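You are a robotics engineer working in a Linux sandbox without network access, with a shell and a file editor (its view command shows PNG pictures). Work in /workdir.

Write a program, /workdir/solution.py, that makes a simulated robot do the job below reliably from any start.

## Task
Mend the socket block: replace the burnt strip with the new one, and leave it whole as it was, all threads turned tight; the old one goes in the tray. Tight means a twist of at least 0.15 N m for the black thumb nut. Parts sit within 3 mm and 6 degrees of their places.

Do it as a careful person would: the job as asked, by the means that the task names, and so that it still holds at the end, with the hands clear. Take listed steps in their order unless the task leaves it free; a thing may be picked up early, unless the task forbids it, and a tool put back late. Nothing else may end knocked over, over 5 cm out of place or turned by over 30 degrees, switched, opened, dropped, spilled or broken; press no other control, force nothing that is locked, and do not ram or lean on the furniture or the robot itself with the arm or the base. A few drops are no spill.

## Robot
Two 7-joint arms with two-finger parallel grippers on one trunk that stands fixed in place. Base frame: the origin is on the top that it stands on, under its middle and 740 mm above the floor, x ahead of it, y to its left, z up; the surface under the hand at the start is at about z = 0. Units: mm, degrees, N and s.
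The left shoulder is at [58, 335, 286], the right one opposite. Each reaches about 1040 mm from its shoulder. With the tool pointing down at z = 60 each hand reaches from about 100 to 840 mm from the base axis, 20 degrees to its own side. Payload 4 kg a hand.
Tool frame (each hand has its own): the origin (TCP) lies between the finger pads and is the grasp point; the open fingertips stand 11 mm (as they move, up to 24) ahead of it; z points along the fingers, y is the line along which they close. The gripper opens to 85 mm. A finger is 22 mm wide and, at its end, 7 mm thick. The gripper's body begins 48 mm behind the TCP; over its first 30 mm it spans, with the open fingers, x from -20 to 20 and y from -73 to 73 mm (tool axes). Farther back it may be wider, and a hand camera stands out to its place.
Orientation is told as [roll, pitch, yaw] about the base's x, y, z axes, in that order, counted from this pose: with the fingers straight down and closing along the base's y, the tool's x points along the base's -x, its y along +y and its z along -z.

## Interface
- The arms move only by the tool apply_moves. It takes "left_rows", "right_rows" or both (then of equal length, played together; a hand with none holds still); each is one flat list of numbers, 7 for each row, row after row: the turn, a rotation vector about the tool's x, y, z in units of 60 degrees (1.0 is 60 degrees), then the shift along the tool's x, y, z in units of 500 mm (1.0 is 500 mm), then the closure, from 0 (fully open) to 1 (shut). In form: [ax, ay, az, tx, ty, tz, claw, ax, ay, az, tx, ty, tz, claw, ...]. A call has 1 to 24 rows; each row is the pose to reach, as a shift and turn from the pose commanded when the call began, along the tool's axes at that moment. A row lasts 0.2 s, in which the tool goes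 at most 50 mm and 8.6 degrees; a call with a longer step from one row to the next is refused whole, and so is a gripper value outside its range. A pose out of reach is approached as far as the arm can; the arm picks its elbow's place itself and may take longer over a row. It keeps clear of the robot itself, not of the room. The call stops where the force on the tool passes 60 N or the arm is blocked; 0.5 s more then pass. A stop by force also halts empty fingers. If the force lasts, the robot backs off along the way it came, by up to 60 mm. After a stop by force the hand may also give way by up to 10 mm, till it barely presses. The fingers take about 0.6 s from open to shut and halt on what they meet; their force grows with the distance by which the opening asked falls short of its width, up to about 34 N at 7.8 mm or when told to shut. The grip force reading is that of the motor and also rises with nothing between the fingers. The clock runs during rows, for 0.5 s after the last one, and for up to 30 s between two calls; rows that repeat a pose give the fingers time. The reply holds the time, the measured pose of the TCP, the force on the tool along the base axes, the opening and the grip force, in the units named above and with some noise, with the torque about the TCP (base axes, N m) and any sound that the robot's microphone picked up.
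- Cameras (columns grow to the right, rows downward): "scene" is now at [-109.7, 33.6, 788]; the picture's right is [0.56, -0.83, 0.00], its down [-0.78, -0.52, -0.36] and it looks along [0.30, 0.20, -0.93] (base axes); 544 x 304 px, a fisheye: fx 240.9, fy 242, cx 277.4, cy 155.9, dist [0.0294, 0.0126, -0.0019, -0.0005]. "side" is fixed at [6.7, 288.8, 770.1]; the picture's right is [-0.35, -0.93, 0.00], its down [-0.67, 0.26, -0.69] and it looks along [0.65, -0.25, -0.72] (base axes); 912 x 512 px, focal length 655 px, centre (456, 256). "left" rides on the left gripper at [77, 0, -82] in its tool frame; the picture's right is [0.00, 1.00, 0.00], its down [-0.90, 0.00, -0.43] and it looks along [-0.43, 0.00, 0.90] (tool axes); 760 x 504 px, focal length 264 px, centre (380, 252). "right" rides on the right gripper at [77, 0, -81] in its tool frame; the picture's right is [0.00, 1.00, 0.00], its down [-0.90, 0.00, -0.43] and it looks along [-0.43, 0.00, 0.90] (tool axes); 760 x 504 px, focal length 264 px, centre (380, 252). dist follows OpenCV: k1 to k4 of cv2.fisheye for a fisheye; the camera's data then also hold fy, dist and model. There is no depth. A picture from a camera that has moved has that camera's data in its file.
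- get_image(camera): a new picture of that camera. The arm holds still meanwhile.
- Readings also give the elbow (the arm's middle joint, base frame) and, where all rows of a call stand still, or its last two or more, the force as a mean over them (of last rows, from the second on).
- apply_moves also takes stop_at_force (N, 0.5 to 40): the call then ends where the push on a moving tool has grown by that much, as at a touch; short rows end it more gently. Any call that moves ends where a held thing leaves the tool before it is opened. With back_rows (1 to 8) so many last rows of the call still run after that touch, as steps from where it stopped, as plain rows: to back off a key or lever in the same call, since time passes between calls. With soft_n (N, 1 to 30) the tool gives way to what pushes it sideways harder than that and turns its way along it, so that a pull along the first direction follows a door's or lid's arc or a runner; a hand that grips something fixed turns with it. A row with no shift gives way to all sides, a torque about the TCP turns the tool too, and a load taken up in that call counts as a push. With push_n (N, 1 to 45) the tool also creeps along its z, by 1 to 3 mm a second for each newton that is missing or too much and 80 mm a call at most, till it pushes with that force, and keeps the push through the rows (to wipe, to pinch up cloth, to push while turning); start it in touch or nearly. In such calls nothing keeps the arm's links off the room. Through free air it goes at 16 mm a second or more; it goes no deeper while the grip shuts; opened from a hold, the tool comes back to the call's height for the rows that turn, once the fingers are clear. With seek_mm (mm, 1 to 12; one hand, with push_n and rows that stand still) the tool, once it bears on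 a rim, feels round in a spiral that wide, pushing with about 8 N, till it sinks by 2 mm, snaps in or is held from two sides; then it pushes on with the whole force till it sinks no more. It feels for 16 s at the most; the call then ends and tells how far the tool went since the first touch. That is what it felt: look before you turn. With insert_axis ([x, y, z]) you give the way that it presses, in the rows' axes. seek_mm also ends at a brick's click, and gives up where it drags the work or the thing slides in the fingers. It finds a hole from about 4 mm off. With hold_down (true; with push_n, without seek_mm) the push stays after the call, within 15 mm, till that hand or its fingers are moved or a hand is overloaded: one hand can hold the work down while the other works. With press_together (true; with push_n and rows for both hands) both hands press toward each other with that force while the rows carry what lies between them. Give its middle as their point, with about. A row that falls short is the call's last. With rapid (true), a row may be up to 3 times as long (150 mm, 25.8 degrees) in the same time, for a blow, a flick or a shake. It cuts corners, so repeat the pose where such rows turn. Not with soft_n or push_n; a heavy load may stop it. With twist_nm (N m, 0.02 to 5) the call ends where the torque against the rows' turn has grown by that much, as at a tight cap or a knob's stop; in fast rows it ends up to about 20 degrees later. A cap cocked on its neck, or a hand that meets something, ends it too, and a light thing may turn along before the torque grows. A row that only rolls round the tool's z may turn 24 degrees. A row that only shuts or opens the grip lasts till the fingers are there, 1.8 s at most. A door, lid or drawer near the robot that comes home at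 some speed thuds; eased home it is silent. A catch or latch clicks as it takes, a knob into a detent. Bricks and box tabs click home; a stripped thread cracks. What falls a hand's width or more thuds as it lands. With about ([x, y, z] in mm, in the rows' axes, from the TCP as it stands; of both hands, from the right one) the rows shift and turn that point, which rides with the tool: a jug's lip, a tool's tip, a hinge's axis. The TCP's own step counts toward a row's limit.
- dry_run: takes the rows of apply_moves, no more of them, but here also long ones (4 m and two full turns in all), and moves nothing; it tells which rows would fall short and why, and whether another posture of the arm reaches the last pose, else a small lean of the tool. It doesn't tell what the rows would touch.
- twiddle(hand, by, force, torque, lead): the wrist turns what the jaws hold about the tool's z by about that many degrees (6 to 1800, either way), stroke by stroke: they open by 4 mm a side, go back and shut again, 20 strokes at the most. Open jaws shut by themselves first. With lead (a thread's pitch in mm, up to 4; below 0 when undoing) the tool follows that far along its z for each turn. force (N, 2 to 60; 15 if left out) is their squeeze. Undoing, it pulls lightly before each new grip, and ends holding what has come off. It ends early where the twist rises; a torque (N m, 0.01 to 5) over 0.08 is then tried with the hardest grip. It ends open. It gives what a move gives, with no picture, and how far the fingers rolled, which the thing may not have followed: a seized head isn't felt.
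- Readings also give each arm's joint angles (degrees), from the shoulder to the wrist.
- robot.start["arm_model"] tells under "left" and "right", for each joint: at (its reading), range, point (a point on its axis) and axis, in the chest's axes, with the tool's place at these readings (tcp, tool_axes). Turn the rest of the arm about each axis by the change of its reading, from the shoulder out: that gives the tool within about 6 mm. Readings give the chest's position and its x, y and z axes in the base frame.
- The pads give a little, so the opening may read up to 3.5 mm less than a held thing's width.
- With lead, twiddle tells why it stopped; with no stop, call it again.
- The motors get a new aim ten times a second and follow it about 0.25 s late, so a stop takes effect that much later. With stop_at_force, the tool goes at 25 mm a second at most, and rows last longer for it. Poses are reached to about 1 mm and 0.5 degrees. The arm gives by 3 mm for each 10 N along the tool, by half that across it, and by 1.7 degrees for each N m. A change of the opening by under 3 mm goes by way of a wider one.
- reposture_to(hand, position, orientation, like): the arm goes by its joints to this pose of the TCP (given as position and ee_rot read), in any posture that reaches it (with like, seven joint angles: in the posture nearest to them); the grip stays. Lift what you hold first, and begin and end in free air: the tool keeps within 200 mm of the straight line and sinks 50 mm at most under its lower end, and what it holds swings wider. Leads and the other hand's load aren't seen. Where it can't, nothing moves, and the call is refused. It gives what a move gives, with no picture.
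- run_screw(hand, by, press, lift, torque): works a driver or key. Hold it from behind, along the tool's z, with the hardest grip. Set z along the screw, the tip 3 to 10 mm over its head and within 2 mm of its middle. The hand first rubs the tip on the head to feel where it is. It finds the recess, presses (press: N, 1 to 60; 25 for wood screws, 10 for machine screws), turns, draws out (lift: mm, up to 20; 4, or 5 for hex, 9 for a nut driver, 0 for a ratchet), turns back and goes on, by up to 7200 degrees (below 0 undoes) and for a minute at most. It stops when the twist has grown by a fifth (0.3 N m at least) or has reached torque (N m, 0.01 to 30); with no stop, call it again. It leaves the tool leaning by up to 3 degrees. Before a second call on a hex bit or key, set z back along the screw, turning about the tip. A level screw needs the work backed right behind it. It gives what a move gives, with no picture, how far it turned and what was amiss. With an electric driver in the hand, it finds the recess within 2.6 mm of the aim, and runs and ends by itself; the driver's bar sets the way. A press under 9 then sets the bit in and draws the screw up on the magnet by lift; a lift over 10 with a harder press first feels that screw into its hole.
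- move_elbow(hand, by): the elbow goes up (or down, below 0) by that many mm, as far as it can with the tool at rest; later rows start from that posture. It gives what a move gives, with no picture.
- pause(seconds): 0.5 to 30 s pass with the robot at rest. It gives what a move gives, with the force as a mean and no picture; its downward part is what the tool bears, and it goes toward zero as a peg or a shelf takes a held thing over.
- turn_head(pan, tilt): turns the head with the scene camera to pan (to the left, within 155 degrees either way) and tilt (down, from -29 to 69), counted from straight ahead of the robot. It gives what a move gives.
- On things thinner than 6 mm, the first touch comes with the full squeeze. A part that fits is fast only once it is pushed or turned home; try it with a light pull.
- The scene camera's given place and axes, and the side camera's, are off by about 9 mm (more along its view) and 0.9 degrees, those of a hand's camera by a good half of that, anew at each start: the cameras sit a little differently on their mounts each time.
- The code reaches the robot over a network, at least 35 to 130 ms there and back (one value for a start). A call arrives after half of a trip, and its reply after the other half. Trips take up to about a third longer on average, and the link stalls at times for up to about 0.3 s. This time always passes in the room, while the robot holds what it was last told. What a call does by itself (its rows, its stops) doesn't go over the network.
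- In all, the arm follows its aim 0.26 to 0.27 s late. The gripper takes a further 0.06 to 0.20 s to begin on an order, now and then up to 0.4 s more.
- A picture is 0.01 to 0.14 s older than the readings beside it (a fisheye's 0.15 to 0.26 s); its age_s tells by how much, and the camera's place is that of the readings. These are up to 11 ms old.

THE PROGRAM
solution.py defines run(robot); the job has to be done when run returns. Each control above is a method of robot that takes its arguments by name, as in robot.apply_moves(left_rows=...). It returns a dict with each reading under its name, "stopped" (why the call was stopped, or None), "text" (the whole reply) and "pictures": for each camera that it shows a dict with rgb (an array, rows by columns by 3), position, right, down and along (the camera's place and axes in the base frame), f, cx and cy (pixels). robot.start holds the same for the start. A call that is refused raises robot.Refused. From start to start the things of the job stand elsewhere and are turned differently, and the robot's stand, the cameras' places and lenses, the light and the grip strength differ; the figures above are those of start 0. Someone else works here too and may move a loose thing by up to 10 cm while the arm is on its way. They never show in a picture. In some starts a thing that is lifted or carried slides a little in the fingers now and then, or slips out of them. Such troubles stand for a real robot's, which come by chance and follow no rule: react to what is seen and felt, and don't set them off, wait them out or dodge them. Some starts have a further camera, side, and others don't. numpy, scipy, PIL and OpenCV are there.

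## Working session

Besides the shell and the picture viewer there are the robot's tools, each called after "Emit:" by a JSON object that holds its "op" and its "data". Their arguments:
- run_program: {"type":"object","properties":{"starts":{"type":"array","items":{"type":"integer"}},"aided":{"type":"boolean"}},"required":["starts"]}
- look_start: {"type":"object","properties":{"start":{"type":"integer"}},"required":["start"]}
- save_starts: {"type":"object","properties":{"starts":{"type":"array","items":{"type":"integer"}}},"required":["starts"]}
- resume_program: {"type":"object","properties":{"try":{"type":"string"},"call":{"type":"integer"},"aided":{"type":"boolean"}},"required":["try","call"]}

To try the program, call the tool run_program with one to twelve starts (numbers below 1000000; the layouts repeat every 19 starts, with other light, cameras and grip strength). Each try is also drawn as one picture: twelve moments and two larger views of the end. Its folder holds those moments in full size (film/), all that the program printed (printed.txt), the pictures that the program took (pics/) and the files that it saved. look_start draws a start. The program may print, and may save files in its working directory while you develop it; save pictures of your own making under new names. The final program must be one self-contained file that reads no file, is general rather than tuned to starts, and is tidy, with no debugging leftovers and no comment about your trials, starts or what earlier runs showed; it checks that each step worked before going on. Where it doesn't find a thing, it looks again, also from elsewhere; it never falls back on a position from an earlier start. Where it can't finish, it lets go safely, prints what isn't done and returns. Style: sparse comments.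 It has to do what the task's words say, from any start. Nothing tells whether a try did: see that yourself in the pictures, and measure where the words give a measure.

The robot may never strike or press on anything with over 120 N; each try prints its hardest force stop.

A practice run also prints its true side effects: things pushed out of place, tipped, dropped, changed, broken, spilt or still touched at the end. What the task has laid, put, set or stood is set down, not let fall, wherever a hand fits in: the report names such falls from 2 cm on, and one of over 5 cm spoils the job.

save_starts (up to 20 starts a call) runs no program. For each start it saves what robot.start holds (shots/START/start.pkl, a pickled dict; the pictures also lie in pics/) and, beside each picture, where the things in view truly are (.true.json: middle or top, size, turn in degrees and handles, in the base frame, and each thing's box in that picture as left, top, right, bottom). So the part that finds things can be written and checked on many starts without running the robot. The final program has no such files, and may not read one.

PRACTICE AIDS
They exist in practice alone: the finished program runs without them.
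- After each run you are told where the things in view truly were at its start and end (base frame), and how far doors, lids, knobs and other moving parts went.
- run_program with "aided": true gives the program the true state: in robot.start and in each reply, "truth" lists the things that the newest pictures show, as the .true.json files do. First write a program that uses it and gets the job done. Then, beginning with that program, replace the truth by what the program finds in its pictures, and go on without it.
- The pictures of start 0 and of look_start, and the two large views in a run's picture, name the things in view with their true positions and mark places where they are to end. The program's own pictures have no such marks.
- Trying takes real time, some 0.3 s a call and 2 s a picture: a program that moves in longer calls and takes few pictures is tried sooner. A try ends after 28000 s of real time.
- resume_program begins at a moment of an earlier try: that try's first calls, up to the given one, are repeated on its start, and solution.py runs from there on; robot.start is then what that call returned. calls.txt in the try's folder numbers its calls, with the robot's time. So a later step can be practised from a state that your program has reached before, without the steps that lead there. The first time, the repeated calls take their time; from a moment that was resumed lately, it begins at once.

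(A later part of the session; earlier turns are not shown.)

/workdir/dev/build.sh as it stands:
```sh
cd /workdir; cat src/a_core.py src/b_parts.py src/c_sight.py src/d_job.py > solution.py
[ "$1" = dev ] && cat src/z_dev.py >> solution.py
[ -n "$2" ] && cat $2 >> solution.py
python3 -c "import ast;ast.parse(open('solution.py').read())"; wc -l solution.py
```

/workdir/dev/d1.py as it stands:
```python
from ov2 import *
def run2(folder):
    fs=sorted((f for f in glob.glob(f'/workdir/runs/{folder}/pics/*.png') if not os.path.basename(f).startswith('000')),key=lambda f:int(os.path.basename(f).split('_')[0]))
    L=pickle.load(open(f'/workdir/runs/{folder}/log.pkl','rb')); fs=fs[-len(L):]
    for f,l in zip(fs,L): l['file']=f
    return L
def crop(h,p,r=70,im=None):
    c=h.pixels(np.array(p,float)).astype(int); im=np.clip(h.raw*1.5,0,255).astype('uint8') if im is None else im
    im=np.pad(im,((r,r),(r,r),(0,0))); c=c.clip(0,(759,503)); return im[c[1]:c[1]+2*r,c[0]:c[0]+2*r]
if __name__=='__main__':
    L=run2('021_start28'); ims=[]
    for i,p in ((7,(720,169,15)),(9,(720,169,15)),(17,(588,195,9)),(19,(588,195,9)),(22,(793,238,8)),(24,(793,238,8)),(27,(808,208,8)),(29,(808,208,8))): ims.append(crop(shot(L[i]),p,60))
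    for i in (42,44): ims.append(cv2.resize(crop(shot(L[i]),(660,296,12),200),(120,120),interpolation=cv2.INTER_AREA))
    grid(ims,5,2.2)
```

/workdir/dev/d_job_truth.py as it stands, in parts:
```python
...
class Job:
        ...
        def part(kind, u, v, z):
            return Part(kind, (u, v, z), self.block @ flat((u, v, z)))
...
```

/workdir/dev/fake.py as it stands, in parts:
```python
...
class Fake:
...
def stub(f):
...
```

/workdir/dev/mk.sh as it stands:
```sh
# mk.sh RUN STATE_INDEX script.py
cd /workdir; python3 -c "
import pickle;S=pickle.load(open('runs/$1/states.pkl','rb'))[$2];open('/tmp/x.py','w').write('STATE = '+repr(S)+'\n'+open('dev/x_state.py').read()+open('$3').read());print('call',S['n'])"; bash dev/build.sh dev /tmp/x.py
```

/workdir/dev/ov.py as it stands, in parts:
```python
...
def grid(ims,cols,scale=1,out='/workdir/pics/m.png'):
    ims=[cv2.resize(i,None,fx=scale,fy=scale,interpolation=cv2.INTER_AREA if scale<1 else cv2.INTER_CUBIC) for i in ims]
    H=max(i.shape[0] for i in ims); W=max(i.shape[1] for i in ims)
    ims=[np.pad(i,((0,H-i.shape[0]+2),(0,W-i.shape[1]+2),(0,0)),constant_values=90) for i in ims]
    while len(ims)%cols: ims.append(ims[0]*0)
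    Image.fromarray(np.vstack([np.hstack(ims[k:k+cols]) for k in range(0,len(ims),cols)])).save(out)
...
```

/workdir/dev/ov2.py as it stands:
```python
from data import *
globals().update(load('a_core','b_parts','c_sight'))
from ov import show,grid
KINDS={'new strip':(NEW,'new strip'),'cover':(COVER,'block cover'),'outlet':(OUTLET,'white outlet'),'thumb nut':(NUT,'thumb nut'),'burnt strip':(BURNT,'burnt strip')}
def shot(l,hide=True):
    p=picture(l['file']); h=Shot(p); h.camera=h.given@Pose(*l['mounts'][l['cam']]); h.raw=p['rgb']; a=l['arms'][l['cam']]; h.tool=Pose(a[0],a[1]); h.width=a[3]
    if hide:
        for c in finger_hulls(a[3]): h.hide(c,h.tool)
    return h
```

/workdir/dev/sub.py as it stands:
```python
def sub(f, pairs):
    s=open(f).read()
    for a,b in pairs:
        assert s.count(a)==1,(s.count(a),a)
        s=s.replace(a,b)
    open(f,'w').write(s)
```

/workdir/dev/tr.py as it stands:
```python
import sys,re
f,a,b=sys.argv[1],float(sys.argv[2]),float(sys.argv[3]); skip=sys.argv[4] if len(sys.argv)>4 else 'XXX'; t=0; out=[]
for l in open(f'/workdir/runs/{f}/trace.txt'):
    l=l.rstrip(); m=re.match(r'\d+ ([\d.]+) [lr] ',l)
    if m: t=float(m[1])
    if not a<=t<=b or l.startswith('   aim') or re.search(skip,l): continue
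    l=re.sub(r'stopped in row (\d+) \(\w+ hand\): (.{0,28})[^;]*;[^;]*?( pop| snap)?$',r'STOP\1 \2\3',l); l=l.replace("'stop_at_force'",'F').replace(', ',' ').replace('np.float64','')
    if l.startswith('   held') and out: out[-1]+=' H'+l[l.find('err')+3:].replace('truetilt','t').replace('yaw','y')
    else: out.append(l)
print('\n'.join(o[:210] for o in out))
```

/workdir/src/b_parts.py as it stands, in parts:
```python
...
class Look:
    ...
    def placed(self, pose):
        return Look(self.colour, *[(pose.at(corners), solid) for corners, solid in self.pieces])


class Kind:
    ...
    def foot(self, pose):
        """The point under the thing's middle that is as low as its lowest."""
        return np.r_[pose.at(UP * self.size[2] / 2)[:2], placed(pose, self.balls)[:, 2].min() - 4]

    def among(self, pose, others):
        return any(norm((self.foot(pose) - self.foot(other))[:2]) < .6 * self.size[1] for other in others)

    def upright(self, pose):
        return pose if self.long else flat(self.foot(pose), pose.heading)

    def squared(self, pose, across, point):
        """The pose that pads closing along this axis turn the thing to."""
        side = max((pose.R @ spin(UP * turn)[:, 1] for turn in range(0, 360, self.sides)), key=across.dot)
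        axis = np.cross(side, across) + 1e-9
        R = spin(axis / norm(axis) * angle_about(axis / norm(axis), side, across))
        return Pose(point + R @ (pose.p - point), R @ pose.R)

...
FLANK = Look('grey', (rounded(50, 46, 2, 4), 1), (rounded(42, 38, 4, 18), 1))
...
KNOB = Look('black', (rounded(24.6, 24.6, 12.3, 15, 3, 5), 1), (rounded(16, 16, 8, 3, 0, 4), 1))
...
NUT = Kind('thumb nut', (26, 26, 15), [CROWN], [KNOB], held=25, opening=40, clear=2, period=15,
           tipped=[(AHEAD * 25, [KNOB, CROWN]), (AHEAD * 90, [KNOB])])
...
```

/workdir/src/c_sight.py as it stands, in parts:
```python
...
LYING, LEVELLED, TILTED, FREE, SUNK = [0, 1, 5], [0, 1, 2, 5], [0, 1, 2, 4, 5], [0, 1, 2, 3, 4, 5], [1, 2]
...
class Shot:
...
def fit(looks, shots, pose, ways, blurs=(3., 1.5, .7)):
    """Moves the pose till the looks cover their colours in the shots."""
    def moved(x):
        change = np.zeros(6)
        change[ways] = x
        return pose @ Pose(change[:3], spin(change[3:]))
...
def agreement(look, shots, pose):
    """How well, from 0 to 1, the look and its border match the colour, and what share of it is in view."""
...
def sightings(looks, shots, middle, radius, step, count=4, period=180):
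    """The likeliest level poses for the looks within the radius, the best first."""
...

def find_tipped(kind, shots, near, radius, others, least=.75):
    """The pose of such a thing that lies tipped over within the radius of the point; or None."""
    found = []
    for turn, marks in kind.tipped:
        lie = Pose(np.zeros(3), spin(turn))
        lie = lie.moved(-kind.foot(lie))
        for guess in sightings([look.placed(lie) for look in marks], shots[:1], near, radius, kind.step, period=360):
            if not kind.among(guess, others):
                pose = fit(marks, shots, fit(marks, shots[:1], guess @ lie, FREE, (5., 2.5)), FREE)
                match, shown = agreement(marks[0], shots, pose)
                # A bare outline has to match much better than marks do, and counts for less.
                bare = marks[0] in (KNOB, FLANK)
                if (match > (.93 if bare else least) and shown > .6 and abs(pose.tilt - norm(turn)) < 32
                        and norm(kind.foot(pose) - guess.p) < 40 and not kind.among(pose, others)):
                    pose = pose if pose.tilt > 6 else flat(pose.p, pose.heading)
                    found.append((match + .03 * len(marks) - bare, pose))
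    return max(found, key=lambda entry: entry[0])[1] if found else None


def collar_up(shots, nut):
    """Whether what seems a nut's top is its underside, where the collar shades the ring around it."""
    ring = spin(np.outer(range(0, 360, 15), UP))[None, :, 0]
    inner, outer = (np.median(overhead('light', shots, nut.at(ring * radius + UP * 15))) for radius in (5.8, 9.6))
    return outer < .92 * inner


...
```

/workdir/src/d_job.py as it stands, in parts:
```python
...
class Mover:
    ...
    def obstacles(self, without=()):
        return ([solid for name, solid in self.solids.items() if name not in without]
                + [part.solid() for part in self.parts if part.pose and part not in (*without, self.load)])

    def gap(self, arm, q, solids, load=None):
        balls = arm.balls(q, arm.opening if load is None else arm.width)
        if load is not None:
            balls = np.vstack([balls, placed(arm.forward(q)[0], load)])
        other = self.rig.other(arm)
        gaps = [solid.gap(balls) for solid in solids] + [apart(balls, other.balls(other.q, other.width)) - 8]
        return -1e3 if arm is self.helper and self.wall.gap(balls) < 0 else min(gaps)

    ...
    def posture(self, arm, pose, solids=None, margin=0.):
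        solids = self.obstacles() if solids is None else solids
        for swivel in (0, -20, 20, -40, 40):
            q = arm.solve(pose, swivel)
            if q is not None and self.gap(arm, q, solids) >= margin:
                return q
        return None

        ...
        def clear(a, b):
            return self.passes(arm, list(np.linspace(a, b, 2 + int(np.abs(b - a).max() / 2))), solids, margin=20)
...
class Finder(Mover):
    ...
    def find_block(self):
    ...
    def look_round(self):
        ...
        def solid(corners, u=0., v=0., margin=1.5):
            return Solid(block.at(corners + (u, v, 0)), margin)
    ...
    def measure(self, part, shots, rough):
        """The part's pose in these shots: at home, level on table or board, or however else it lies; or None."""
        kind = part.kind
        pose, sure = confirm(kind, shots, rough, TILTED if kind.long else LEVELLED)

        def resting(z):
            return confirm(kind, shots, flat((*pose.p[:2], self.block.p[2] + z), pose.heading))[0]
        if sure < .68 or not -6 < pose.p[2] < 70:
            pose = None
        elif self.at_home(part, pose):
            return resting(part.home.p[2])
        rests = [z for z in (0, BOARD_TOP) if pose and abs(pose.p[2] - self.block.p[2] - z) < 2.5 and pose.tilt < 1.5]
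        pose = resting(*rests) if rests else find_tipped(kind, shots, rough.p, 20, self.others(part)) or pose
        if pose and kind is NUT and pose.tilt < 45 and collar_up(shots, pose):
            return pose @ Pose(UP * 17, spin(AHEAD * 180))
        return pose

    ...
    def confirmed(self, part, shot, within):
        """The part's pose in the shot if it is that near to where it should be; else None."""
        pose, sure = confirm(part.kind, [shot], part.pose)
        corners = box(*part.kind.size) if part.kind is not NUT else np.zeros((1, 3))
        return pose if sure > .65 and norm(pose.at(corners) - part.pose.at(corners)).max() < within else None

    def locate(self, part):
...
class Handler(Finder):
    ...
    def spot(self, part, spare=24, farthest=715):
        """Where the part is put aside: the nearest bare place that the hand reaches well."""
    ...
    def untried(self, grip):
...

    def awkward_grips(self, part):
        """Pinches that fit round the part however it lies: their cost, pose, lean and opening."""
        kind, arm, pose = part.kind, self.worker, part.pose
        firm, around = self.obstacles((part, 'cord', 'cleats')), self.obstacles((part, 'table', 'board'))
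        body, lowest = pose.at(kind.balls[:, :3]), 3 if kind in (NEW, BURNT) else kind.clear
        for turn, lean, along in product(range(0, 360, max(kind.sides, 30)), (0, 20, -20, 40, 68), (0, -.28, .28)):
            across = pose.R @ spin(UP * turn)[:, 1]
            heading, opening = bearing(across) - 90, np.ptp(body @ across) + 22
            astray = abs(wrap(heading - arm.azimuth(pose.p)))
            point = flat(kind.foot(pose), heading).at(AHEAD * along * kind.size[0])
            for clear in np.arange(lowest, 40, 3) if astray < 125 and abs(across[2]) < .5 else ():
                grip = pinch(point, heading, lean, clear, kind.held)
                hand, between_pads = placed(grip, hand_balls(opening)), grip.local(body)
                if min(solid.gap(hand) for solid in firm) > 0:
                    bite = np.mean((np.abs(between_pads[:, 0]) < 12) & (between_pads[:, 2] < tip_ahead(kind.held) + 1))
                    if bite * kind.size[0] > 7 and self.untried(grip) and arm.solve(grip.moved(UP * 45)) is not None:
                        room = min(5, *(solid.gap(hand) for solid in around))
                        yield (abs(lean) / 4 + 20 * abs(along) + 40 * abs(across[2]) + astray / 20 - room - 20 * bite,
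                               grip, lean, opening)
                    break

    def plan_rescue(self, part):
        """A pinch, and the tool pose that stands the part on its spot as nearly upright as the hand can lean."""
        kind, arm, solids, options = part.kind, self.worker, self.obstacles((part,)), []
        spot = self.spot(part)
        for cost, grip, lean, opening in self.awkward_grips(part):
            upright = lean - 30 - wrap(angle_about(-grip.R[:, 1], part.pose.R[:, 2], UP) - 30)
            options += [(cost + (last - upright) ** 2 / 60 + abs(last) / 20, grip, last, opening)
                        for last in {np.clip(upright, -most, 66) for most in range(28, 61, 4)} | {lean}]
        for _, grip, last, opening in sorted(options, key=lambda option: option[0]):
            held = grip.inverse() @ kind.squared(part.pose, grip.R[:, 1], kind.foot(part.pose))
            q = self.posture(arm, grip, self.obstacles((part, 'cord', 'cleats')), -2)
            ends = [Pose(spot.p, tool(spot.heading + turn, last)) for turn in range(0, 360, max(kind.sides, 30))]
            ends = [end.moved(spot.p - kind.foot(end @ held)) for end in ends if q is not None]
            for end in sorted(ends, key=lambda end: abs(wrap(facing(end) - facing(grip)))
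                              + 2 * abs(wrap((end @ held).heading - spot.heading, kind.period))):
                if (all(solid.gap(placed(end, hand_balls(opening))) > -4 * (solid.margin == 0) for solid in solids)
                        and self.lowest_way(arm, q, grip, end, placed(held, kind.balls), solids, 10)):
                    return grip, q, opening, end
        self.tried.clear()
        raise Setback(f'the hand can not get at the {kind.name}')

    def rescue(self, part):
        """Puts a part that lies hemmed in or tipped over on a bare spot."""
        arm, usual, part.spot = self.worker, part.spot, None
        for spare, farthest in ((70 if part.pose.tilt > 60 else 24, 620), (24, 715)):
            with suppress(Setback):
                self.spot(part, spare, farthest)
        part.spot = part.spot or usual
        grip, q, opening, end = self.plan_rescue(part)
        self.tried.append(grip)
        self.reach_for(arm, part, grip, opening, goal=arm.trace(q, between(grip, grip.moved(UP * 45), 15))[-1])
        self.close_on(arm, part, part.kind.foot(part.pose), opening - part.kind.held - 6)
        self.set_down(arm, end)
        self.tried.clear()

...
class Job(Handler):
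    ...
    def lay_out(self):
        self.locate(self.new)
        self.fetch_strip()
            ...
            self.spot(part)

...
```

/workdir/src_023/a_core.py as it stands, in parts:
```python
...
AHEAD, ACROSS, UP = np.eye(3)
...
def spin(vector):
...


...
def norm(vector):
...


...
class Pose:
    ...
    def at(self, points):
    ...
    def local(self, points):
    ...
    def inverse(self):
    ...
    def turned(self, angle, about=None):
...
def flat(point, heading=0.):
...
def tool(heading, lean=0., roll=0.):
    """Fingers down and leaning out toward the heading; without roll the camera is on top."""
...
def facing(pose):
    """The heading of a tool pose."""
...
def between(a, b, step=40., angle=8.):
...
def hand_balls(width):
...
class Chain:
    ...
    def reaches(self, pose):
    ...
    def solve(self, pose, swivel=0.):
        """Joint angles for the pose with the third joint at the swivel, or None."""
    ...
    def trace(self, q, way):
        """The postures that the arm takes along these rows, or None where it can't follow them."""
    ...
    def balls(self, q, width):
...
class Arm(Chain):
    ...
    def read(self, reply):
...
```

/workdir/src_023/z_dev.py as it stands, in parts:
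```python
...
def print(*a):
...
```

```bash
cd /workdir/dev && python3 tr.py 025_start28 1088 1112 | cut -c1-170 | grep -v "aim\|held" | tail -24; cat > d6.py <<'E'
from d1 import *
L=run2('025_start28')
ims=[crop(shot(L[i]),(787,126,18),80) for i in (53,54,55,56,57,58)]
grid(ims,3,2.2)
E
python3 d6.py
```

```text
244 1089.5 l travel<view<look_at  p[736.9 106.6 86.2] w85.1 g0 f[-0.6 -0.1 0.1] tq[0.0 0.0 -0.04]
246 picture 53 ['view' 'look_at' 'study' 'locate']
   confirm thumb nut ['find' 'study' 'locate'] ways[0 1 2 5] moved [-0.1 20.2 -1. ] sure 0.99
   confirm thumb nut ['find' 'study' 'locate'] ways[0 1 2 5] moved [ 0.2  1.  -1. ] sure 0.99
247 1092.3 l travel<view<look_at  p[759.0 185.9 94.7] w85.1 g0 f[-0.7 0.5 0.5] tq[-0.03 -0.02 0.03]
249 picture 54 ['view' 'look_at' 'study' 'locate']
   confirm thumb nut ['measure' 'study' 'locate'] ways[0 1 2 5] moved [-0.1  0.4 -2.3] sure 0.97
## 1093   collar ratio 0.82 err [ 0.9 -0.2 -3.2] yaw 1.8 truetilt 180
## 1093   study thumb nut True [131.1  56.6  24.2] 0.70 tilt 173.8 err [ 0.8  0.  -1.2] yaw 1.8 truetilt 180
## 1093   located thumb nut [131.1  56.6  24.2] 0.70 tilt 173.8 err [ 0.8  0.  -1.2] yaw 1.8 truetilt 180
## 1093       seen tilt 174 err [ 0.8  0.  -1.2] yaw 1.8 truetilt 180
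## 1093   rescue tilt 174 grip [121.8  71.8  29.5] head -59 lean 68 open 39 end [  13.2 -110.    34.4] head 210 lean -48 left 70 cpu 49
250 1097.4 l travel<reach_for<rescue  p[758.9 185.8 94.5] w39.4 g0 f[-0.23 0.15 -0.2] tq[-0.01 -0.02 0.0]
251 1105.5 l swing<travel<reach_for  p[778.5 142.1 134.8] w39.4 g0 f[-0.4 0.5 0.8] tq[0.04 -0.02 -0.04]
252 1106.6 l travel<reach_for<rescue  p[778.8 143.3 73.8] w39.4 g0 f[-0.5 0.7 0.1] tq[-0.01 0.01 -0.04]
253 1107.6 l settle<reach_for<rescue  p[777.2 142.2 46.9] w39.4 g0 f[-1.2 0.4 0.1] tq[-0.01 0.02 -0.01]
254 1108.4 l settle<reach_for<rescue  p[778.3 142.8 47.9] w39.4 g0 f[-0.1 -1.0 0.3] tq[-0.01 0.01 -0.06]
256 picture 55 ['reach_for' 'rescue' 'take' 'back']
   confirm thumb nut ['confirmed' 'reach_for' 'rescue'] ways[0 1 5] moved [-0.8  1.6 -0.2] sure 0.64
## 1109 Setback: the thumb nut is no longer where it was.
257 1110.6 l grip<recover<slip  p[778.2 142.7 47.7] w49.6 g0 f[0.07 0.28 -0.08] tq[-0.02 0.01 -0.01]
258 1111.7 l back_off<recover<slip  p[778.6 142.7 92.9] w49.6 g0 f[0.0 1.2 0.4] tq[0.02 -0.01 -0.01]
```

View /workdir/pics/m.png

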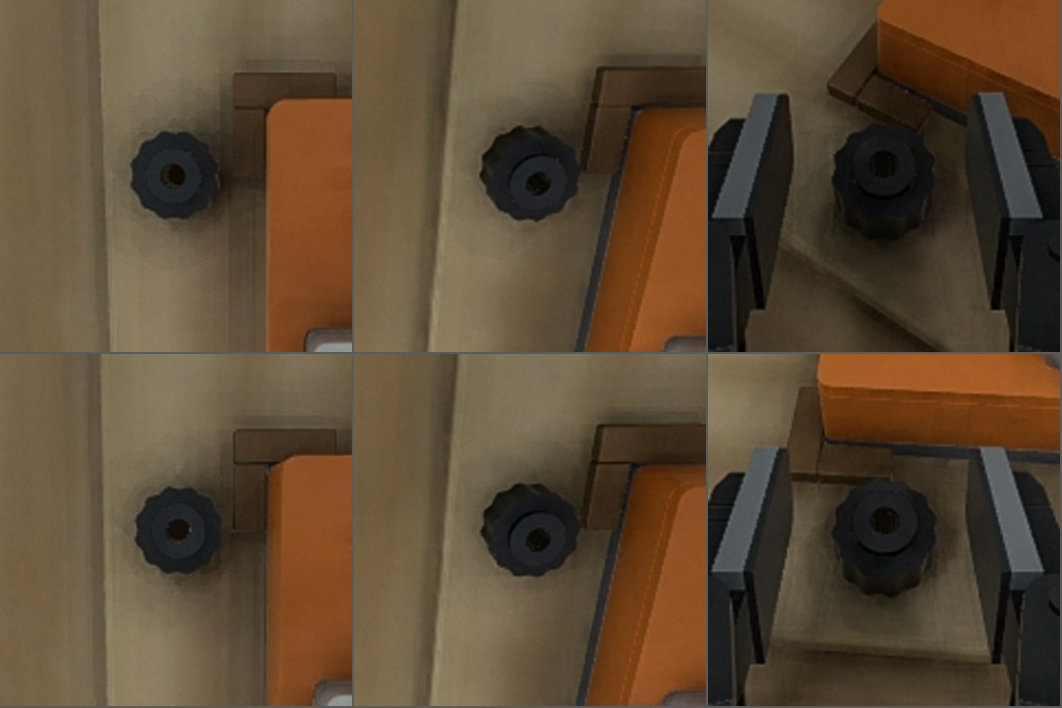

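```bash
cd /workdir/dev && cat > d6.py <<'E'
from d1 import *
L=run2('025_start28')
def cands(kind, shots, near, radius):
    for turn, marks in kind.tipped:
        lie = Pose(np.zeros(3), spin(turn)); lie = lie.moved(-kind.foot(lie))
        for guess in sightings([look.placed(lie) for look in marks], shots[:1], near, radius, kind.step, period=360):
            one=fit(marks, shots[:1], guess @ lie, FREE, (5., 2.5))
            pose = fit(marks, shots, one, FREE)
            print(turn, 'guess',guess.p.round(), round(guess.heading),'one %.0f'%one.tilt, one.at(UP*7.5).round(1),'tilt %.0f'%pose.tilt, pose.at(UP*7.5).round(1), pose.R[:,2].round(2), ['%.2f'%agreement(m,shots,pose)[0] for m in marks])
for idx,p in (((4,),(524,150,10)),((4,5),(527,160,10)),((4,5),(527,160,0)),((66,67),(799,132,10)),((69,70),(799,132,0)),((53,54),(787,126,10)),((8,9),(278,-47,30))):
    print(idx); cands(NUT,[shot(L[i]) for i in idx],np.array(p,float),20 if len(idx)>1 else 60)
E
python3 d6.py
```

```text
(4,)
[25.  0.  0.] guess [535. 161.  10.] -135 one 45 [523.7 162.9  -4.1] tilt 49 [525.2 162.    2.4] [0.25 0.71 0.66] ['0.90', '0.91']
[90.  0.  0.] guess [537. 163.  10.] -32 one 96 [530.9 164.7  16.2] tilt 94 [531.4 164.6  18.8] [-0.46 -0.88 -0.07] ['0.94']
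[90.  0.  0.] guess [526. 107.  10.] 15 one 80 [511.1  91.3 -25.7] tilt 79 [501.7  82.2 -57.6] [ 0.18 -0.97  0.19] ['0.60']
[90.  0.  0.] guess [544. 109.  10.] -17 one 75 [533.1  98.4  -8.6] tilt 75 [516.9  84.7 -53.8] [-0.08 -0.96  0.26] ['0.56']
[90.  0.  0.] guess [567. 112.  10.] -2 one 78 [562.4  98.7 -24. ] tilt 73 [558.7  82.1 -62.5] [-0.02 -0.96  0.29] ['0.40']
(4, 5)
[25.  0.  0.] guess [536. 162.  10.] -135 one 45 [523.6 162.9  -4.3] tilt 42 [528.8 162.3  13.1] [0.28 0.61 0.74] ['0.91', '0.88']
[90.  0.  0.] guess [536. 162.  10.] -196 one 89 [532.5 162.8  24.3] tilt 93 [529.6 163.8  14.6] [ 0.21  0.98 -0.06] ['0.97']
(4, 5)
[25.  0.  0.] guess [533. 163.   0.] -135 one 45 [523.7 162.9  -4. ] tilt 43 [528.8 162.2  13.2] [0.28 0.61 0.74] ['0.91', '0.88']
[90.  0.  0.] guess [533. 163.   0.] -196 one 89 [532.1 163.   23.2] tilt 93 [529.6 163.8  14.6] [ 0.21  0.98 -0.06] ['0.97']
(66, 67)
[25.  0.  0.] guess [798. 131.  10.] -225 one 36 [800.6 132.4  -1.5] tilt 39 [799.7 129.7  25.4] [0.02 0.63 0.78] ['0.92', '0.89']
[90.  0.  0.] guess [799. 131.  10.] -181 one 93 [799.9 131.5  21.1] tilt 91 [799.8 131.3  23.9] [-0.01  1.   -0.01] ['0.99']
(69, 70)
[25.  0.  0.] guess [798. 131.   0.] -225 one 23 [796.7 130.5 -37.1] tilt 35 [798.8 131.7  15.7] [0.11 0.56 0.82] ['0.90', '0.84']
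[90.  0.  0.] guess [799. 132.   0.] -181 one 83 [799.2 131.2  14.4] tilt 94 [799.6 131.1  22.7] [-0.01  1.   -0.06] ['0.98']
(53, 54)
[25.  0.  0.] guess [790. 123.  10.] -135 one 14 [788.1 123.8  22.1] tilt 6 [787.9 125.8  14.8] [-0.02  0.11  0.99] ['0.97', '0.97']
[90.  0.  0.] guess [787. 126.  10.] 30 one 41 [787.7 125.3  22.9] tilt 22 [787.8 126.7  16.7] [ 0.06 -0.38  0.92] ['0.97']
[90.  0.  0.] guess [790. 108.  10.] -77 one 114 [789.8 123.1  36.9] tilt 134 [789.  126.1  18.9] [-0.72 -0.07 -0.69] ['0.97']
(8, 9)
[25.  0.  0.] guess [278. -39.  30.] -45 one 12 [299.1 -45.3  99.8] tilt 61 [298.2 -56.9  96.4] [0.05 0.87 0.48] ['0.78', '0.79']
[25.  0.  0.] guess [278. -63.  30.] -165 one 14 [298.4 -55.7  94.9] tilt 27 [294.8 -58.5  84.9] [-0.31  0.34  0.89] ['0.77', '0.72']
[90.  0.  0.] guess [280. -38.  30.] -181 one 104 [295.5 -44.1  91.2] tilt 145 [290.6 -50.1  79.7] [-0.32  0.47 -0.82] ['0.74']
[90.  0.  0.] guess [275. -63.  30.] -92 one 104 [296.1 -55.2  91.2] tilt 110 [295.9 -55.9  89.3] [-0.23 -0.91 -0.35] ['0.77']
[90.  0.  0.] guess [293. -59.  30.] 45 one 54 [302.2 -55.4  97.4] tilt 35 [297.5 -55.8  85.4] [ 0.47 -0.32  0.82] ['0.75']
```

```bash
cd /workdir && python3 - <<'E'
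import sys; sys.path.insert(0,'dev')
from sub import sub
s=open('src/c_sight.py').read()
a=s.index('def find_tipped'); b=s.index('def collar_up')
s=s[:a]+'''def find_tipped(kind, shots, near, radius, others, least=.75):
    """The pose of such a thing that lies tipped over within the radius of the point; or None."""
    found = []
    for turn, marks in kind.tipped:
        lie = Pose(np.zeros(3), spin(turn))
        lie = lie.moved(-kind.foot(lie))
        # A bare outline is tried both ways round, has to match much better than marks do, and counts for less.
        bare = marks[0] in (KNOB, FLANK)
        guesses = sightings([look.placed(lie) for look in marks], shots[:1], near, radius, kind.step, period=360)
        for guess, about in product(guesses, (0, 180) if bare else (0,)):
            if not kind.among(guess, others):
                pose = fit(marks, shots, fit(marks, shots[:1], guess.turned(about) @ lie, FREE, (5., 2.5)), FREE)
                match, shown = agreement(marks[0], shots, pose)
                if (match > (.93 if bare else least) and shown > .6 and abs(pose.tilt - norm(turn)) < 32
                        and norm(kind.foot(pose) - guess.p) < 40 and not kind.among(pose, others)):
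                    found.append((match + .03 * len(marks) - bare, pose if pose.tilt > 6 else kind.upright(pose)))
    return max(found, key=lambda entry: entry[0])[1] if found else None


'''+s[b:]
s=s.replace("pose if pose.tilt > 6 else kind.upright(pose)","pose if pose.tilt > 6 else flat(pose.p, pose.heading)")
s=s.replace("""                    found.append((match + .03 * len(marks) - bare, pose if pose.tilt > 6 else flat(pose.p, pose.heading)))
""","""                    pose = pose if pose.tilt > 6 else flat(pose.p, pose.heading)
                    found.append((match + .03 * len(marks) - bare, pose))
""")
open('src/c_sight.py','w').write(s)
sub('src/d_job.py',[("if sure < .68 or not -6 < pose.p[2] < 70:","if sure < (.85 if kind is NUT else .68) or not -6 < pose.p[2] < 70:"),
("""        return pose if sure > .65 and norm(pose.at(corners) - part.pose.at(corners)).max() < within else None
""","""        near = norm(pose.at(corners) - part.pose.at(corners)).max() < within
        return pose if near and sure > (.65 if part.pose.tilt < 1 else .5) else None
""")])
E
cat > dev/d8.py <<'E'
import sys,os; os.chdir('/tmp')
from d1 import *
G={}; exec(''.join(open(f'/workdir/src/{f}.py').read() for f in ('a_core','b_parts','c_sight','d_job')),G)
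L=run2('025_start28')
class F(G['Finder']):
    def __init__(s,l):
        s.block=G['flat'](*l['block']); s.nut=G['Part'](G['NUT'],131,0,42); s.parts=[s.nut]
def sh(l):
    h=shot(l); return h
for idx,p in (((4,5),(531,164,6)),((4,5),(527,160,10)),((66,67),(799,132,10)),((69,70),(799,132,0)),((53,54),(787,126,10)),((56,57),(787,126,10)),((8,9),(278,-47,30)),((46,47),(787,147,10)),((59,60),(673,-40,10)),((39,40),(344,-72,20)),((36,37),(344,-72,20))):
    f=F(L[idx[0]]); r=f.measure(f.nut,[sh(L[i]) for i in idx],G['flat'](p))
    print(idx, r and (r.at(UP*7.5).round(1), round(r.tilt)))
E
cd dev && PYTHONPATH=/workdir/dev python3 d8.py
```

```text
Traceback (most recent call last):
  File "/workdir/dev/d8.py", line 2, in <module>
    from d1 import *
  File "/workdir/dev/d1.py", line 1, in <module>
    from ov2 import *
  File "/workdir/dev/ov2.py", line 1, in <module>
    from data import *
  File "/workdir/dev/data.py", line 2, in <module>
    import numpy as np, cv2
ModuleNotFoundError: No module named 'cv2'
```

```bash
cd /workdir/dev && sed -i '1s/.*/import sys,os/' d8.py && python3 d8.py
```

```text
(4, 5) (array([529.6, 163.8,  14.6]), 93)
(4, 5) (array([529.6, 163.8,  14.6]), 93)
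(66, 67) (array([799.8, 131.3,  23.9]), 91)
(69, 70) (array([799.6, 131.1,  22.7]), 94)
(53, 54) (array([787.8, 126. ,  16.8]), 174)
(56, 57) (array([787.6, 126.3,  17.1]), 180)
(8, 9) None
(46, 47) (array([787.7, 147.8,  17.5]), 0)
(59, 60) (array([674. , -40.1,  17.5]), 0)
(39, 40) None
(36, 37) None
```

```bash
cd /workdir && sed -i 's/\[(1, (80, 18)), (0, (80, 36)).*$/[(1, (80, 18)), (0, (45, 54)), (1, (20, 63, 20)), (0, (36, 63)), (1, (84, 27)), (0, (30, 54, -30))])/' dev/x_slip.py; tail -2 dev/x_slip.py; bash dev/mk.sh 020_start28 16 dev/x_slip.py
```

```text
    job = restored(robot)
    series(job, list(job.nuts), [(1, (80, 18)), (0, (45, 54)), (1, (20, 63, 20)), (0, (36, 63)), (1, (84, 27)), (0, (30, 54, -30))])
call 523
1973 solution.py
```

Emit:
{"op": "resume_program", "data": {"try": "020_start28", "call": 523, "aided": true}}

```text
start 28: the program ran to its end; ended at 1085 s after 249 calls; force stops 0; side effects: none; picture: runs/026_start28/film.png
truly, at the start (base frame, mm): new strip middle [922.0, 30.0, 18.0], turned 63.0 degrees; orange block cover middle [655.0, 70.0, 30.0], turned 180.0 degrees; white outlet middle [725.0, 70.0, 43.0], turned 180.0 degrees; white outlet middle [655.0, 70.0, 43.0], turned 180.0 degrees; white outlet middle [585.0, 70.0, 43.0], turned 180.0 degrees; black thumb nut middle [786.0, 70.0, 49.0], turned -180.0 degrees; black thumb nut middle [524.0, 70.0, 49.0], turned -180.0 degrees; tray top [372.0, -68.0, 14.0], turned 0.0 degrees; tray middle [372.0, -68.0, 21.0], turned -180.0 degrees; socket block leaflet middle [706.0, -291.0, 133.0], turned 176.0 degrees; grey socket block base middle [630.0, 92.0, 32.0], turned 180.0 degrees; plywood repair board middle [655.0, 10.0, 8.0], turned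 -180.0 degrees
truly, at the end (base frame, mm): orange block cover middle [656.0, 70.0, 30.0], turned -180.0 degrees; white outlet middle [726.0, 70.0, 43.0], turned -180.0 degrees; white outlet middle [656.0, 70.0, 43.0], turned -180.0 degrees; white outlet middle [586.0, 70.0, 43.0], turned 180.0 degrees; black thumb nut middle [787.0, 136.0, 22.0], turned 176.0 degrees; black thumb nut middle [447.0, 211.0, 8.0], turned -177.0 degrees; burnt strip middle [374.0, -68.0, 22.0], turned 180.0 degrees; tray top [373.0, -68.0, 14.0], turned 0.0 degrees; tray middle [373.0, -68.0, 21.0], turned -180.0 degrees; grey socket block base middle [631.0, 91.0, 32.0], turned -180.0 degrees; plywood repair board middle [656.0, 10.0, 8.0], turned -180.0 degrees
836 DROPPED thumb nut -131.0 (80, 18) at [-128.   94.   12.] yaw -8 tilt 90 pic 3
844       seen tilt 94 err [ 1.5 -0.6  2.3] yaw 1.6 truetilt 90
865 Setback: the left arm fell short.
882       seen tilt 0 err [ 1.4  0.4 -0.5] yaw 6.3 truetilt 0
882    back
911 DROPPED thumb nut 131.0 (45, 54) at [130.  66.  22.] yaw 176 tilt 90 pic 12
918       seen tilt 90 err [0.8 0.  0.6] yaw -3.4 truetilt 90
918 Setback: the hand can not get at the thumb nut.
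923       seen tilt 90 err [0.7 0.  0.7] yaw -3.4 truetilt 90
923 Setback: the hand can not get at the thumb nut.
930       seen tilt 90 err [0.9 0.  4.1] yaw -3.2 truetilt 90
930 Setback: the hand can not get at the thumb nut.
935       seen tilt 90 err [ 1.3 -0.   5.1] yaw -3.2 truetilt 90
935 Setback: the hand can not get at the thumb nut.
940       seen tilt 90 err [0.9 0.  4.1] yaw -4.4 truetilt 90
940 Setback: the hand can not get at the thumb nut.
946       seen tilt 90 err [1. 0. 4.] yaw -3.2 truetilt 90
946 Setback: the hand can not get at the thumb nut.
949    STUCK
974 DROPPED thumb nut -131.0 (20, 63, 20) at [-112.   20.   50.] yaw -149 tilt 0 pic 23
978       seen tilt 0 err [0.  0.7 0.4] yaw -5.0 truetilt 0
1000 Setback: the thumb nut lay awkwardly.
1008       seen tilt 0 err [ 0.7  0.1 -0.5] yaw -2.8 truetilt 0
1008    back
1036 DROPPED thumb nut -131.0 (84, 27) at [-125.   99.   12.] yaw 173 tilt 90 pic 32
1042       seen tilt 83 err [ 1.6 -0.1  2. ] yaw -1.6 truetilt 90
1069 Setback: the thumb nut lay awkwardly.
1085       seen tilt 0 err [ 1.3 -0.3 -0.5] yaw -2.2 truetilt 0
1085    back
```

```bash
cd /workdir && grep "^##" runs/026_start28/trace.txt | grep "rescue" | cut -c1-170; python3 dev/tr.py 026_start28 844 870 | cut -c1-170 | grep -v "aim\|confirm" | tail -24
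```

```text
## 844   rescue tilt 94 grip [-125.1   99.9   30.8] head 81 lean -20 open 40 end [-223.9  132.    16.7] head 30 lean 66 left 8 cpu 7
## 978   rescue tilt 0 grip [-118.3   17.7   68.9] head 26 lean 0 open 39 end [-136.3  126.4   26. ] head 30 lean 0 left 0 cpu 18
## 1042   rescue tilt 83 grip [-121.8  105.8   24.4] head 80 lean -20 open 40 end [-218.7  136.    15.6] head 30 lean 63 left 0 cpu 23
37 849.6 l travel<reach_for<rescue  p[531.4 171.4 79.7] w40.3 g0 f[-0.3 0.3 0.2] tq[0.0 -0.02 0.02]
38 850.5 l settle<reach_for<rescue  p[533.2 171.8 50.9] w40.3 g0 f[0.1 0.0 0.4] tq[0.01 -0.02 0.0]
39 851.3 l settle<reach_for<rescue  p[531.2 169.7 50.2] w40.3 g0 f[-0.4 0.4 0.0] tq[-0.01 -0.01 -0.01]
41 picture 6 ['reach_for' 'rescue' 'take' 'back']
42 853.9 l descend<reach_for<rescue {F: 8} p[532.8 170.0 31.2] w40.3 g0 f[-0.5 -0.2 0.7] tq[0.02 0.0 0.04]
43 854.6 l descend<reach_for<rescue  p[531.5 170.8 30.1] w40.3 g0 f[-0.6 -0.9 0.3] tq[0.02 0.01 0.0]
44 855.8 l grip<close_on<rescue  p[531.6 170.9 30.4] w24.0 g43 f[-0.12 -0.17 0.87] tq[0.0 0.01 0.06]
45 857.7 l comes_free<carry<set_down  p[531.4 169.7 35.3] w24.0 g44 f[-0.04 -0.07 -0.18] tq[0.0 0.01 0.01] H [ 0.2 -0.8  2.2] y -1.9 t 90
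46 859.1 l carry<set_down<rescue  p[531.5 171.2 65.4] w24.0 g44 f[0.7 0.2 0.1] tq[-0.01 0.01 0.0] H [ 0.3 -0.3  2.3] y -1.9 t 90
47 860.2 l carry<set_down<rescue  p[519.7 175.5 65.9] w24.0 g44 f[-0.3 -0.7 0.1] tq[0.02 0.0 -0.03] H [ 0.1 -0.8  2.6] y 0.2 t 78
48 861.2 l carry<set_down<rescue  p[517.5 176.9 47.3] w24.0 g44 f[0.4 -0.6 0.1] tq[-0.01 -0.01 -0.04] H [-0.9 -1.1  2. ] y 5.6 t 77
49 863.7 l carry<set_down<rescue  p[442.3 200.2 39.4] w24.0 g44 f[0.1 -0.4 0.1] tq[0.0 0.02 -0.03] H [-2.4 -1.2  0. ] y 6.9 t 11
50 864.5 l carry<set_down<rescue  p[440.5 201.1 30.5] w24.0 g44 f[-0.6 -0.7 0.1] tq[0.05 0.0 0.0] H [-1.9 -1.3 -0.5] y 7.1 t 9
51 865.2 l carry<set_down<rescue  p[440.0 201.1 30.5] w24.0 g45 f[0.1 0.6 -0.9] tq[-0.02 0.01 0.0] H [-2.3 -1.2 -0.4] y 7.2 t 9
## 865 Setback: the left arm fell short.
52 868.4 l recover<slip<series {F: 3} p[440.3 202.2 21.8] w24.0 g44 f[-0.3 -0.4 0.3] tq[-0.01 -0.02 0.02] STOP5 the force on the tool change H [-2.  -1.1 -0.1] y 7.2 t 9
53 869.3 l grip<let_go<recover  p[440.2 202.2 21.7] w40.1 g0 f[0.25 -0.29 0.35] tq[-0.04 0.01 -0.03]
```

```bash
cd /workdir && cat dev/k3.py; cat > dev/k4.py <<'E'
from fake import *
f=Fake(int(sys.argv[1])); stub(f); G['print']=lambda *a:None; G['note']=lambda *a:None
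job=Job(f); job.find_block(); job.look_round(); job.lay_out()
for p in (job.new,): p.pose=job.block@p.home
B=job.block; nut=job.nuts[0]
for part,u in ((job.nuts[0],130),(job.nuts[1],-128)):
  for v,z in ((66,10),(98,0)):
    out=[]
    for h in range(0,360,30):
        lie=Pose(np.zeros(3),spin(AHEAD*90)); part.pose=B@flat((u,v,z),h)@lie.moved(-NUT.foot(lie)); part.spot=None; job.tried.clear()
        with suppress(Setback): job.spot(part,70,620)
        n=len(list(job.awkward_grips(part)))
        try:
            grip,q,op,end=job.plan_rescue(part); out.append('%d:%d/%d'%(h,n,(end@grip.inverse()@part.pose).tilt))
        except Setback: out.append('%d:%d/--'%(h,n))
    print(u,v,B.local(part.spot.p).round(),*out)
  part.pose=B@part.home
E
export OPENBLAS_NUM_THREADS=1; cd dev; time python3 k4.py 9
```

```text
import sys; lay=[int(a) for a in sys.argv[1:]]; sys.argv=['x']; exec(open('/workdir/dev/fake.py').read().split("if __name__")[0])
G['print']=print; quiet=[True]; G['note']=lambda *a: None if quiet[0] or 'rescue' not in a[0] else print('    ',*a)
for n in lay:
    f=Fake(n); stub(f); j=Job(f); quiet[0]=True; steps=j.steps(); print('LAYOUT',n)
    for k,st in enumerate(steps):
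        if k in (11,16):
            quiet[0]=False
            if k==11: cases=[(j.outlets[0],(69,20,22),AHEAD*-36,0),(j.outlets[2],(-89,75,0),AHEAD*-38,0),(j.outlets[2],(-68,125,0),AHEAD*180,8),(j.outlets[0],(70,130,0),AHEAD*180,40),(j.outlets[1],(0,110,0),AHEAD*106,0),(j.outlets[1],(0,55,10),AHEAD*180,0),(j.outlets[1],(0,55,10),AHEAD*0,0)]
            else: cases=[(j.nuts[0],(131,95,0),AHEAD*90,0),(j.nuts[0],(131,105,0),AHEAD*90,180),(j.nuts[0],(152,138,0),AHEAD*180,0),(j.nuts[1],(-131,130,0),AHEAD*180,0),(j.nuts[1],(-131,110,0),AHEAD*90,90),(j.nuts[1],(-131,78,10),AHEAD*0,0),(j.nuts[0],(131,50,10),AHEAD*180,0)]
            for part,at,turn,h in cases:
                old=part.pose,part.spot; lie=Pose(np.zeros(3),spin(turn)); lie=lie.moved(-part.kind.foot(lie)); part.pose=j.block@flat(at,h)@lie; part.spot=None
                t=time.time(); print(' ',part.kind.name,at,turn,h,end='')
                try: j.plan_rescue(part)
                except Setback as e: print('  ',e)
                if time.time()-t>8: print('     slow %.0f'%(time.time()-t))
                part.pose,part.spot=old
            quiet[0]=True
            if k==16: break
        j.attempt(*st[1:])
130 66 [  30. -100.   10.] 0:3/89 30:9/44 60:9/89 90:6/-- 120:5/-- 150:1/63 180:6/2 210:18/1 240:18/0 270:12/-- 300:10/-- 330:3/21
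130 98 [  30. -100.   10.] 0:8/81 30:9/44 60:8/44 90:5/44 120:5/44 150:11/43 180:10/4 210:18/1 240:16/22 270:10/22 300:10/21 330:13/4
-128 66 [-210.  140.    0.] 0:35/4 30:15/4 60:12/63 90:14/-- 120:11/-- 150:40/3 180:40/4 210:30/1 240:24/1 270:28/-- 300:22/-- 330:36/24
-128 98 [-210.  140.    0.] 0:39/23 30:15/4 60:12/3 90:11/4 120:11/4 150:41/23 180:42/4 210:30/1 240:24/1 270:22/21 300:22/21 330:37/4
real	1m3.120s
user	1m2.470s
sys	0m0.140s
```

```bash
cd /workdir && grep "^##" runs/026_start28/trace.txt | sed -n '/ 918 /p' | cut -c1-170; cat > dev/k4.py <<'E'
from fake import *
f=Fake(int(sys.argv[1])); stub(f); G['print']=lambda *a:None; G['note']=lambda *a:None
job=Job(f); job.find_block(); job.look_round(); job.lay_out()
for p in (job.new,): p.pose=job.block@p.home
B=job.block; self=job; arm=job.worker; kind=NUT
for part,u,v,z,h in ((job.nuts[0],130,66,10,176),(job.nuts[0],130,66,10.6,173),(job.nuts[0],130,66,10,90),(job.nuts[0],130,66,10,270),(job.nuts[1],-128,66,10,90)):
        lie=Pose(np.zeros(3),spin(AHEAD*90)); part.pose=B@flat((u,v,z),h)@lie.moved(-NUT.foot(lie)); part.spot=None; job.tried.clear()
        with suppress(Setback): job.spot(part,70,620)
        print(u,v,h)
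        solids=self.obstacles((part,'cord','cleats')); names=[n for n in self.solids if n not in ('cord','cleats')]+[p.kind.name for p in self.parts if p.pose and p is not part]
        for cost,grip,lean,op in sorted(job.awkward_grips(part),key=lambda o:o[0])[:6]:
            q=arm.solve(grip); balls=q is not None and arm.balls(q,arm.opening)
            print('   %.0f'%cost,B.local(grip.p).round(),'head %.0f'%facing(grip),lean,round(op),'opening',arm.opening,q is not None and min((round(s.gap(balls)),n) for s,n in zip(solids,names)))
        part.pose=B@part.home
E
export OPENBLAS_NUM_THREADS=1; cd dev; time python3 k4.py 9
```

```text
## 918   study thumb nut True [130.5  58.1  22.5] 97.50 tilt 89.8 err [0.8 0.  0.6] yaw -3.4 truetilt 90
## 918   located thumb nut [130.5  58.1  22.5] 97.50 tilt 89.8 err [0.8 0.  0.6] yaw -3.4 truetilt 90
## 918       seen tilt 90 err [0.8 0.  0.6] yaw -3.4 truetilt 90
## 918 Setback: the hand can not get at the thumb nut.
130 66 176
130 66 173
130 66 90
   -12 [123.  66.  38.] head -0 20 40 opening 85.0 (-15, 'cover')
   -7 [130.  66.  38.] head -0 20 40 opening 85.0 (-15, 'cover')
   -5 [117.  66.  37.] head -0 40 40 opening 85.0 (-14, 'cover')
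   -2 [124.  66.  37.] head -0 40 40 opening 85.0 (-14, 'cover')
   0 [116.  66.  38.] head -0 20 40 opening 85.0 (-15, 'cover')
   11 [110.  66.  37.] head -0 40 40 opening 85.0 (-15, 'cover')
130 66 270
   -12 [123.  66.  38.] head -0 20 40 opening 85.0 (-15, 'cover')
   -7 [130.  66.  38.] head -0 20 40 opening 85.0 (-15, 'cover')
   -5 [117.  66.  37.] head -0 40 40 opening 85.0 (-14, 'cover')
   -2 [124.  66.  37.] head -0 40 40 opening 85.0 (-14, 'cover')
   0 [116.  66.  38.] head -0 20 40 opening 85.0 (-15, 'cover')
   8 [123.  66.  38.] head -0 20 39 opening 85.0 (-15, 'cover')
-128 66 90
   -3 [-128.   66.   36.] head -0 0 40 opening 85.0 (-15, 'cover')
   2 [-135.   66.   38.] head -0 20 40 opening 85.0 (-14, 'cover')
   3 [-121.   66.   37.] head -0 -20 40 opening 85.0 (-15, 'cover')
   3 [-135.   66.   36.] head -0 0 40 opening 85.0 (-15, 'cover')
   3 [-121.   66.   36.] head -0 0 40 opening 85.0 (-15, 'cover')
   8 [-128.   66.   38.] head -0 20 40 opening 85.0 (-14, 'cover')
real	0m8.083s
user	0m7.962s
sys	0m0.084s
```

```bash
cd /workdir && python3 - <<'E'
import sys; sys.path.insert(0,'dev')
from sub import sub
sub('src/d_job.py',[("if bite * kind.size[0] > 7 and self.untried(grip) and arm.solve(grip.moved(UP * 45)) is not None:","if bite * kind.size[0] > 7 and self.untried(grip) and arm.reaches(grip.moved(UP * 45)):"),
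("""        for _, grip, last, opening in sorted(options, key=lambda option: option[0]):
            held = grip.inverse() @ kind.squared(part.pose, grip.R[:, 1], kind.foot(part.pose))
            q = self.posture(arm, grip, self.obstacles((part, 'cord', 'cleats')), -2)
            ends = [Pose(spot.p, tool(spot.heading + turn, last)) for turn in range(0, 360, max(kind.sides, 30))]
            ends = [end.moved(spot.p - kind.foot(end @ held)) for end in ends if q is not None]
""","""        for _, grip, last, arm.opening in sorted(options, key=lambda option: option[0]):
            held = grip.inverse() @ kind.squared(part.pose, grip.R[:, 1], kind.foot(part.pose))
            q = self.posture(arm, grip, self.obstacles((part, 'cord', 'cleats')), -2)
            rise = q is not None and arm.trace(q, between(grip, grip.moved(UP * 45), 15))
            ends = [Pose(spot.p, tool(spot.heading + turn, last)) for turn in range(0, 360, max(kind.sides, 30))]
            ends = [end.moved(spot.p - kind.foot(end @ held)) for end in ends if rise]
"""),
("""                if (all(solid.gap(placed(end, hand_balls(opening))) > -4""","""                if (all(solid.gap(placed(end, hand_balls(arm.opening))) > -4"""),
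("return grip, q, opening, end","return grip, rise[-1], arm.opening, end"),
("""        grip, q, opening, end = self.plan_rescue(part)
""","""        grip, above, opening, end = self.plan_rescue(part)
"""),
("goal=arm.trace(q, between(grip, grip.moved(UP * 45), 15))[-1])","goal=above)")])
s=open('src/d_job.py').read()
s=s.replace("""        for _, grip, last, arm.opening in sorted(options, key=lambda option: option[0]):
""","""        for _, grip, last, opening in sorted(options, key=lambda option: option[0]):
            arm.opening = opening
""").replace("hand_balls(arm.opening))) > -4","hand_balls(opening))) > -4").replace("return grip, rise[-1], arm.opening, end","return grip, rise[-1], opening, end")
open('src/d_job.py','w').write(s)
E
cat > dev/k4.py <<'E'
from fake import *
f=Fake(int(sys.argv[1])); stub(f); G['print']=lambda *a:None; G['note']=lambda *a:None
job=Job(f); job.find_block(); job.look_round(); job.lay_out()
for p in (job.new,): p.pose=job.block@p.home
B=job.block; nut=job.nuts[0]
for part,u in ((job.nuts[0],130),(job.nuts[1],-128)):
  for v,z in ((66,10),(98,0)):
    out=[]
    for h in range(-4,356,45):
        lie=Pose(np.zeros(3),spin(AHEAD*90)); part.pose=B@flat((u,v,z),h)@lie.moved(-NUT.foot(lie)); part.spot=None; job.tried.clear()
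        with suppress(Setback): job.spot(part,70,620)
        n=len(list(job.awkward_grips(part))); t=time.time()
        try:
            grip,q,op,end=job.plan_rescue(part); out.append('%d:%d/%d(%ds)'%(h,n,(end@grip.inverse()@part.pose).tilt,time.time()-t))
        except Setback: out.append('%d:%d/--(%ds)'%(h,n,time.time()-t))
    print(u,v,B.local(part.spot.p).round(),*out)
  part.pose=B@part.home
E
export OPENBLAS_NUM_THREADS=1; cd dev; (python3 k4.py 2 > /tmp/a.txt &  python3 k4.py 9; wait; cat /tmp/a.txt)
```

```text
130 66 [  30. -100.   10.] -4:0/--(0s) 41:9/44(0s) 86:6/43(0s) 131:10/44(0s) 176:0/--(0s) 221:18/2(0s) 266:12/22(1s) 311:11/3(0s)
130 98 [  30. -100.   10.] -4:0/--(0s) 41:9/44(0s) 86:7/43(0s) 131:5/44(0s) 176:0/--(0s) 221:18/2(0s) 266:14/22(0s) 311:10/22(0s)
-128 66 [-210.  140.    0.] -4:35/3(0s) 41:15/4(0s) 86:13/4(0s) 131:40/4(0s) 176:40/4(0s) 221:30/2(0s) 266:26/1(0s) 311:35/4(0s)
-128 98 [-210.  140.    0.] -4:37/23(0s) 41:15/4(0s) 86:11/4(0s) 131:41/4(0s) 176:41/4(0s) 221:30/1(1s) 266:22/1(0s) 311:37/4(0s)
130 66 [ 130. -100.   10.] -4:35/4(0s) 41:15/4(0s) 86:12/4(0s) 131:10/4(0s) 176:40/4(1s) 221:30/1(1s) 266:24/1(1s) 311:20/22(0s)
130 98 [ 130. -100.   10.] -4:37/4(0s) 41:15/4(0s) 86:11/4(0s) 131:11/4(0s) 176:41/4(1s) 221:30/1(1s) 266:22/22(0s) 311:22/22(0s)
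-128 66 [-100. -100.   10.] -4:35/22(1s) 41:6/89(2s) 86:6/89(3s) 131:34/1(1s) 176:40/1(0s) 221:12/42(0s) 266:12/42(0s) 311:29/42(1s)
-128 98 [-100. -100.   10.] -4:37/22(1s) 41:6/89(3s) 86:6/89(3s) 131:30/1(1s) 176:41/1(1s) 221:12/42(0s) 266:12/42(0s) 311:24/42(1s)
```

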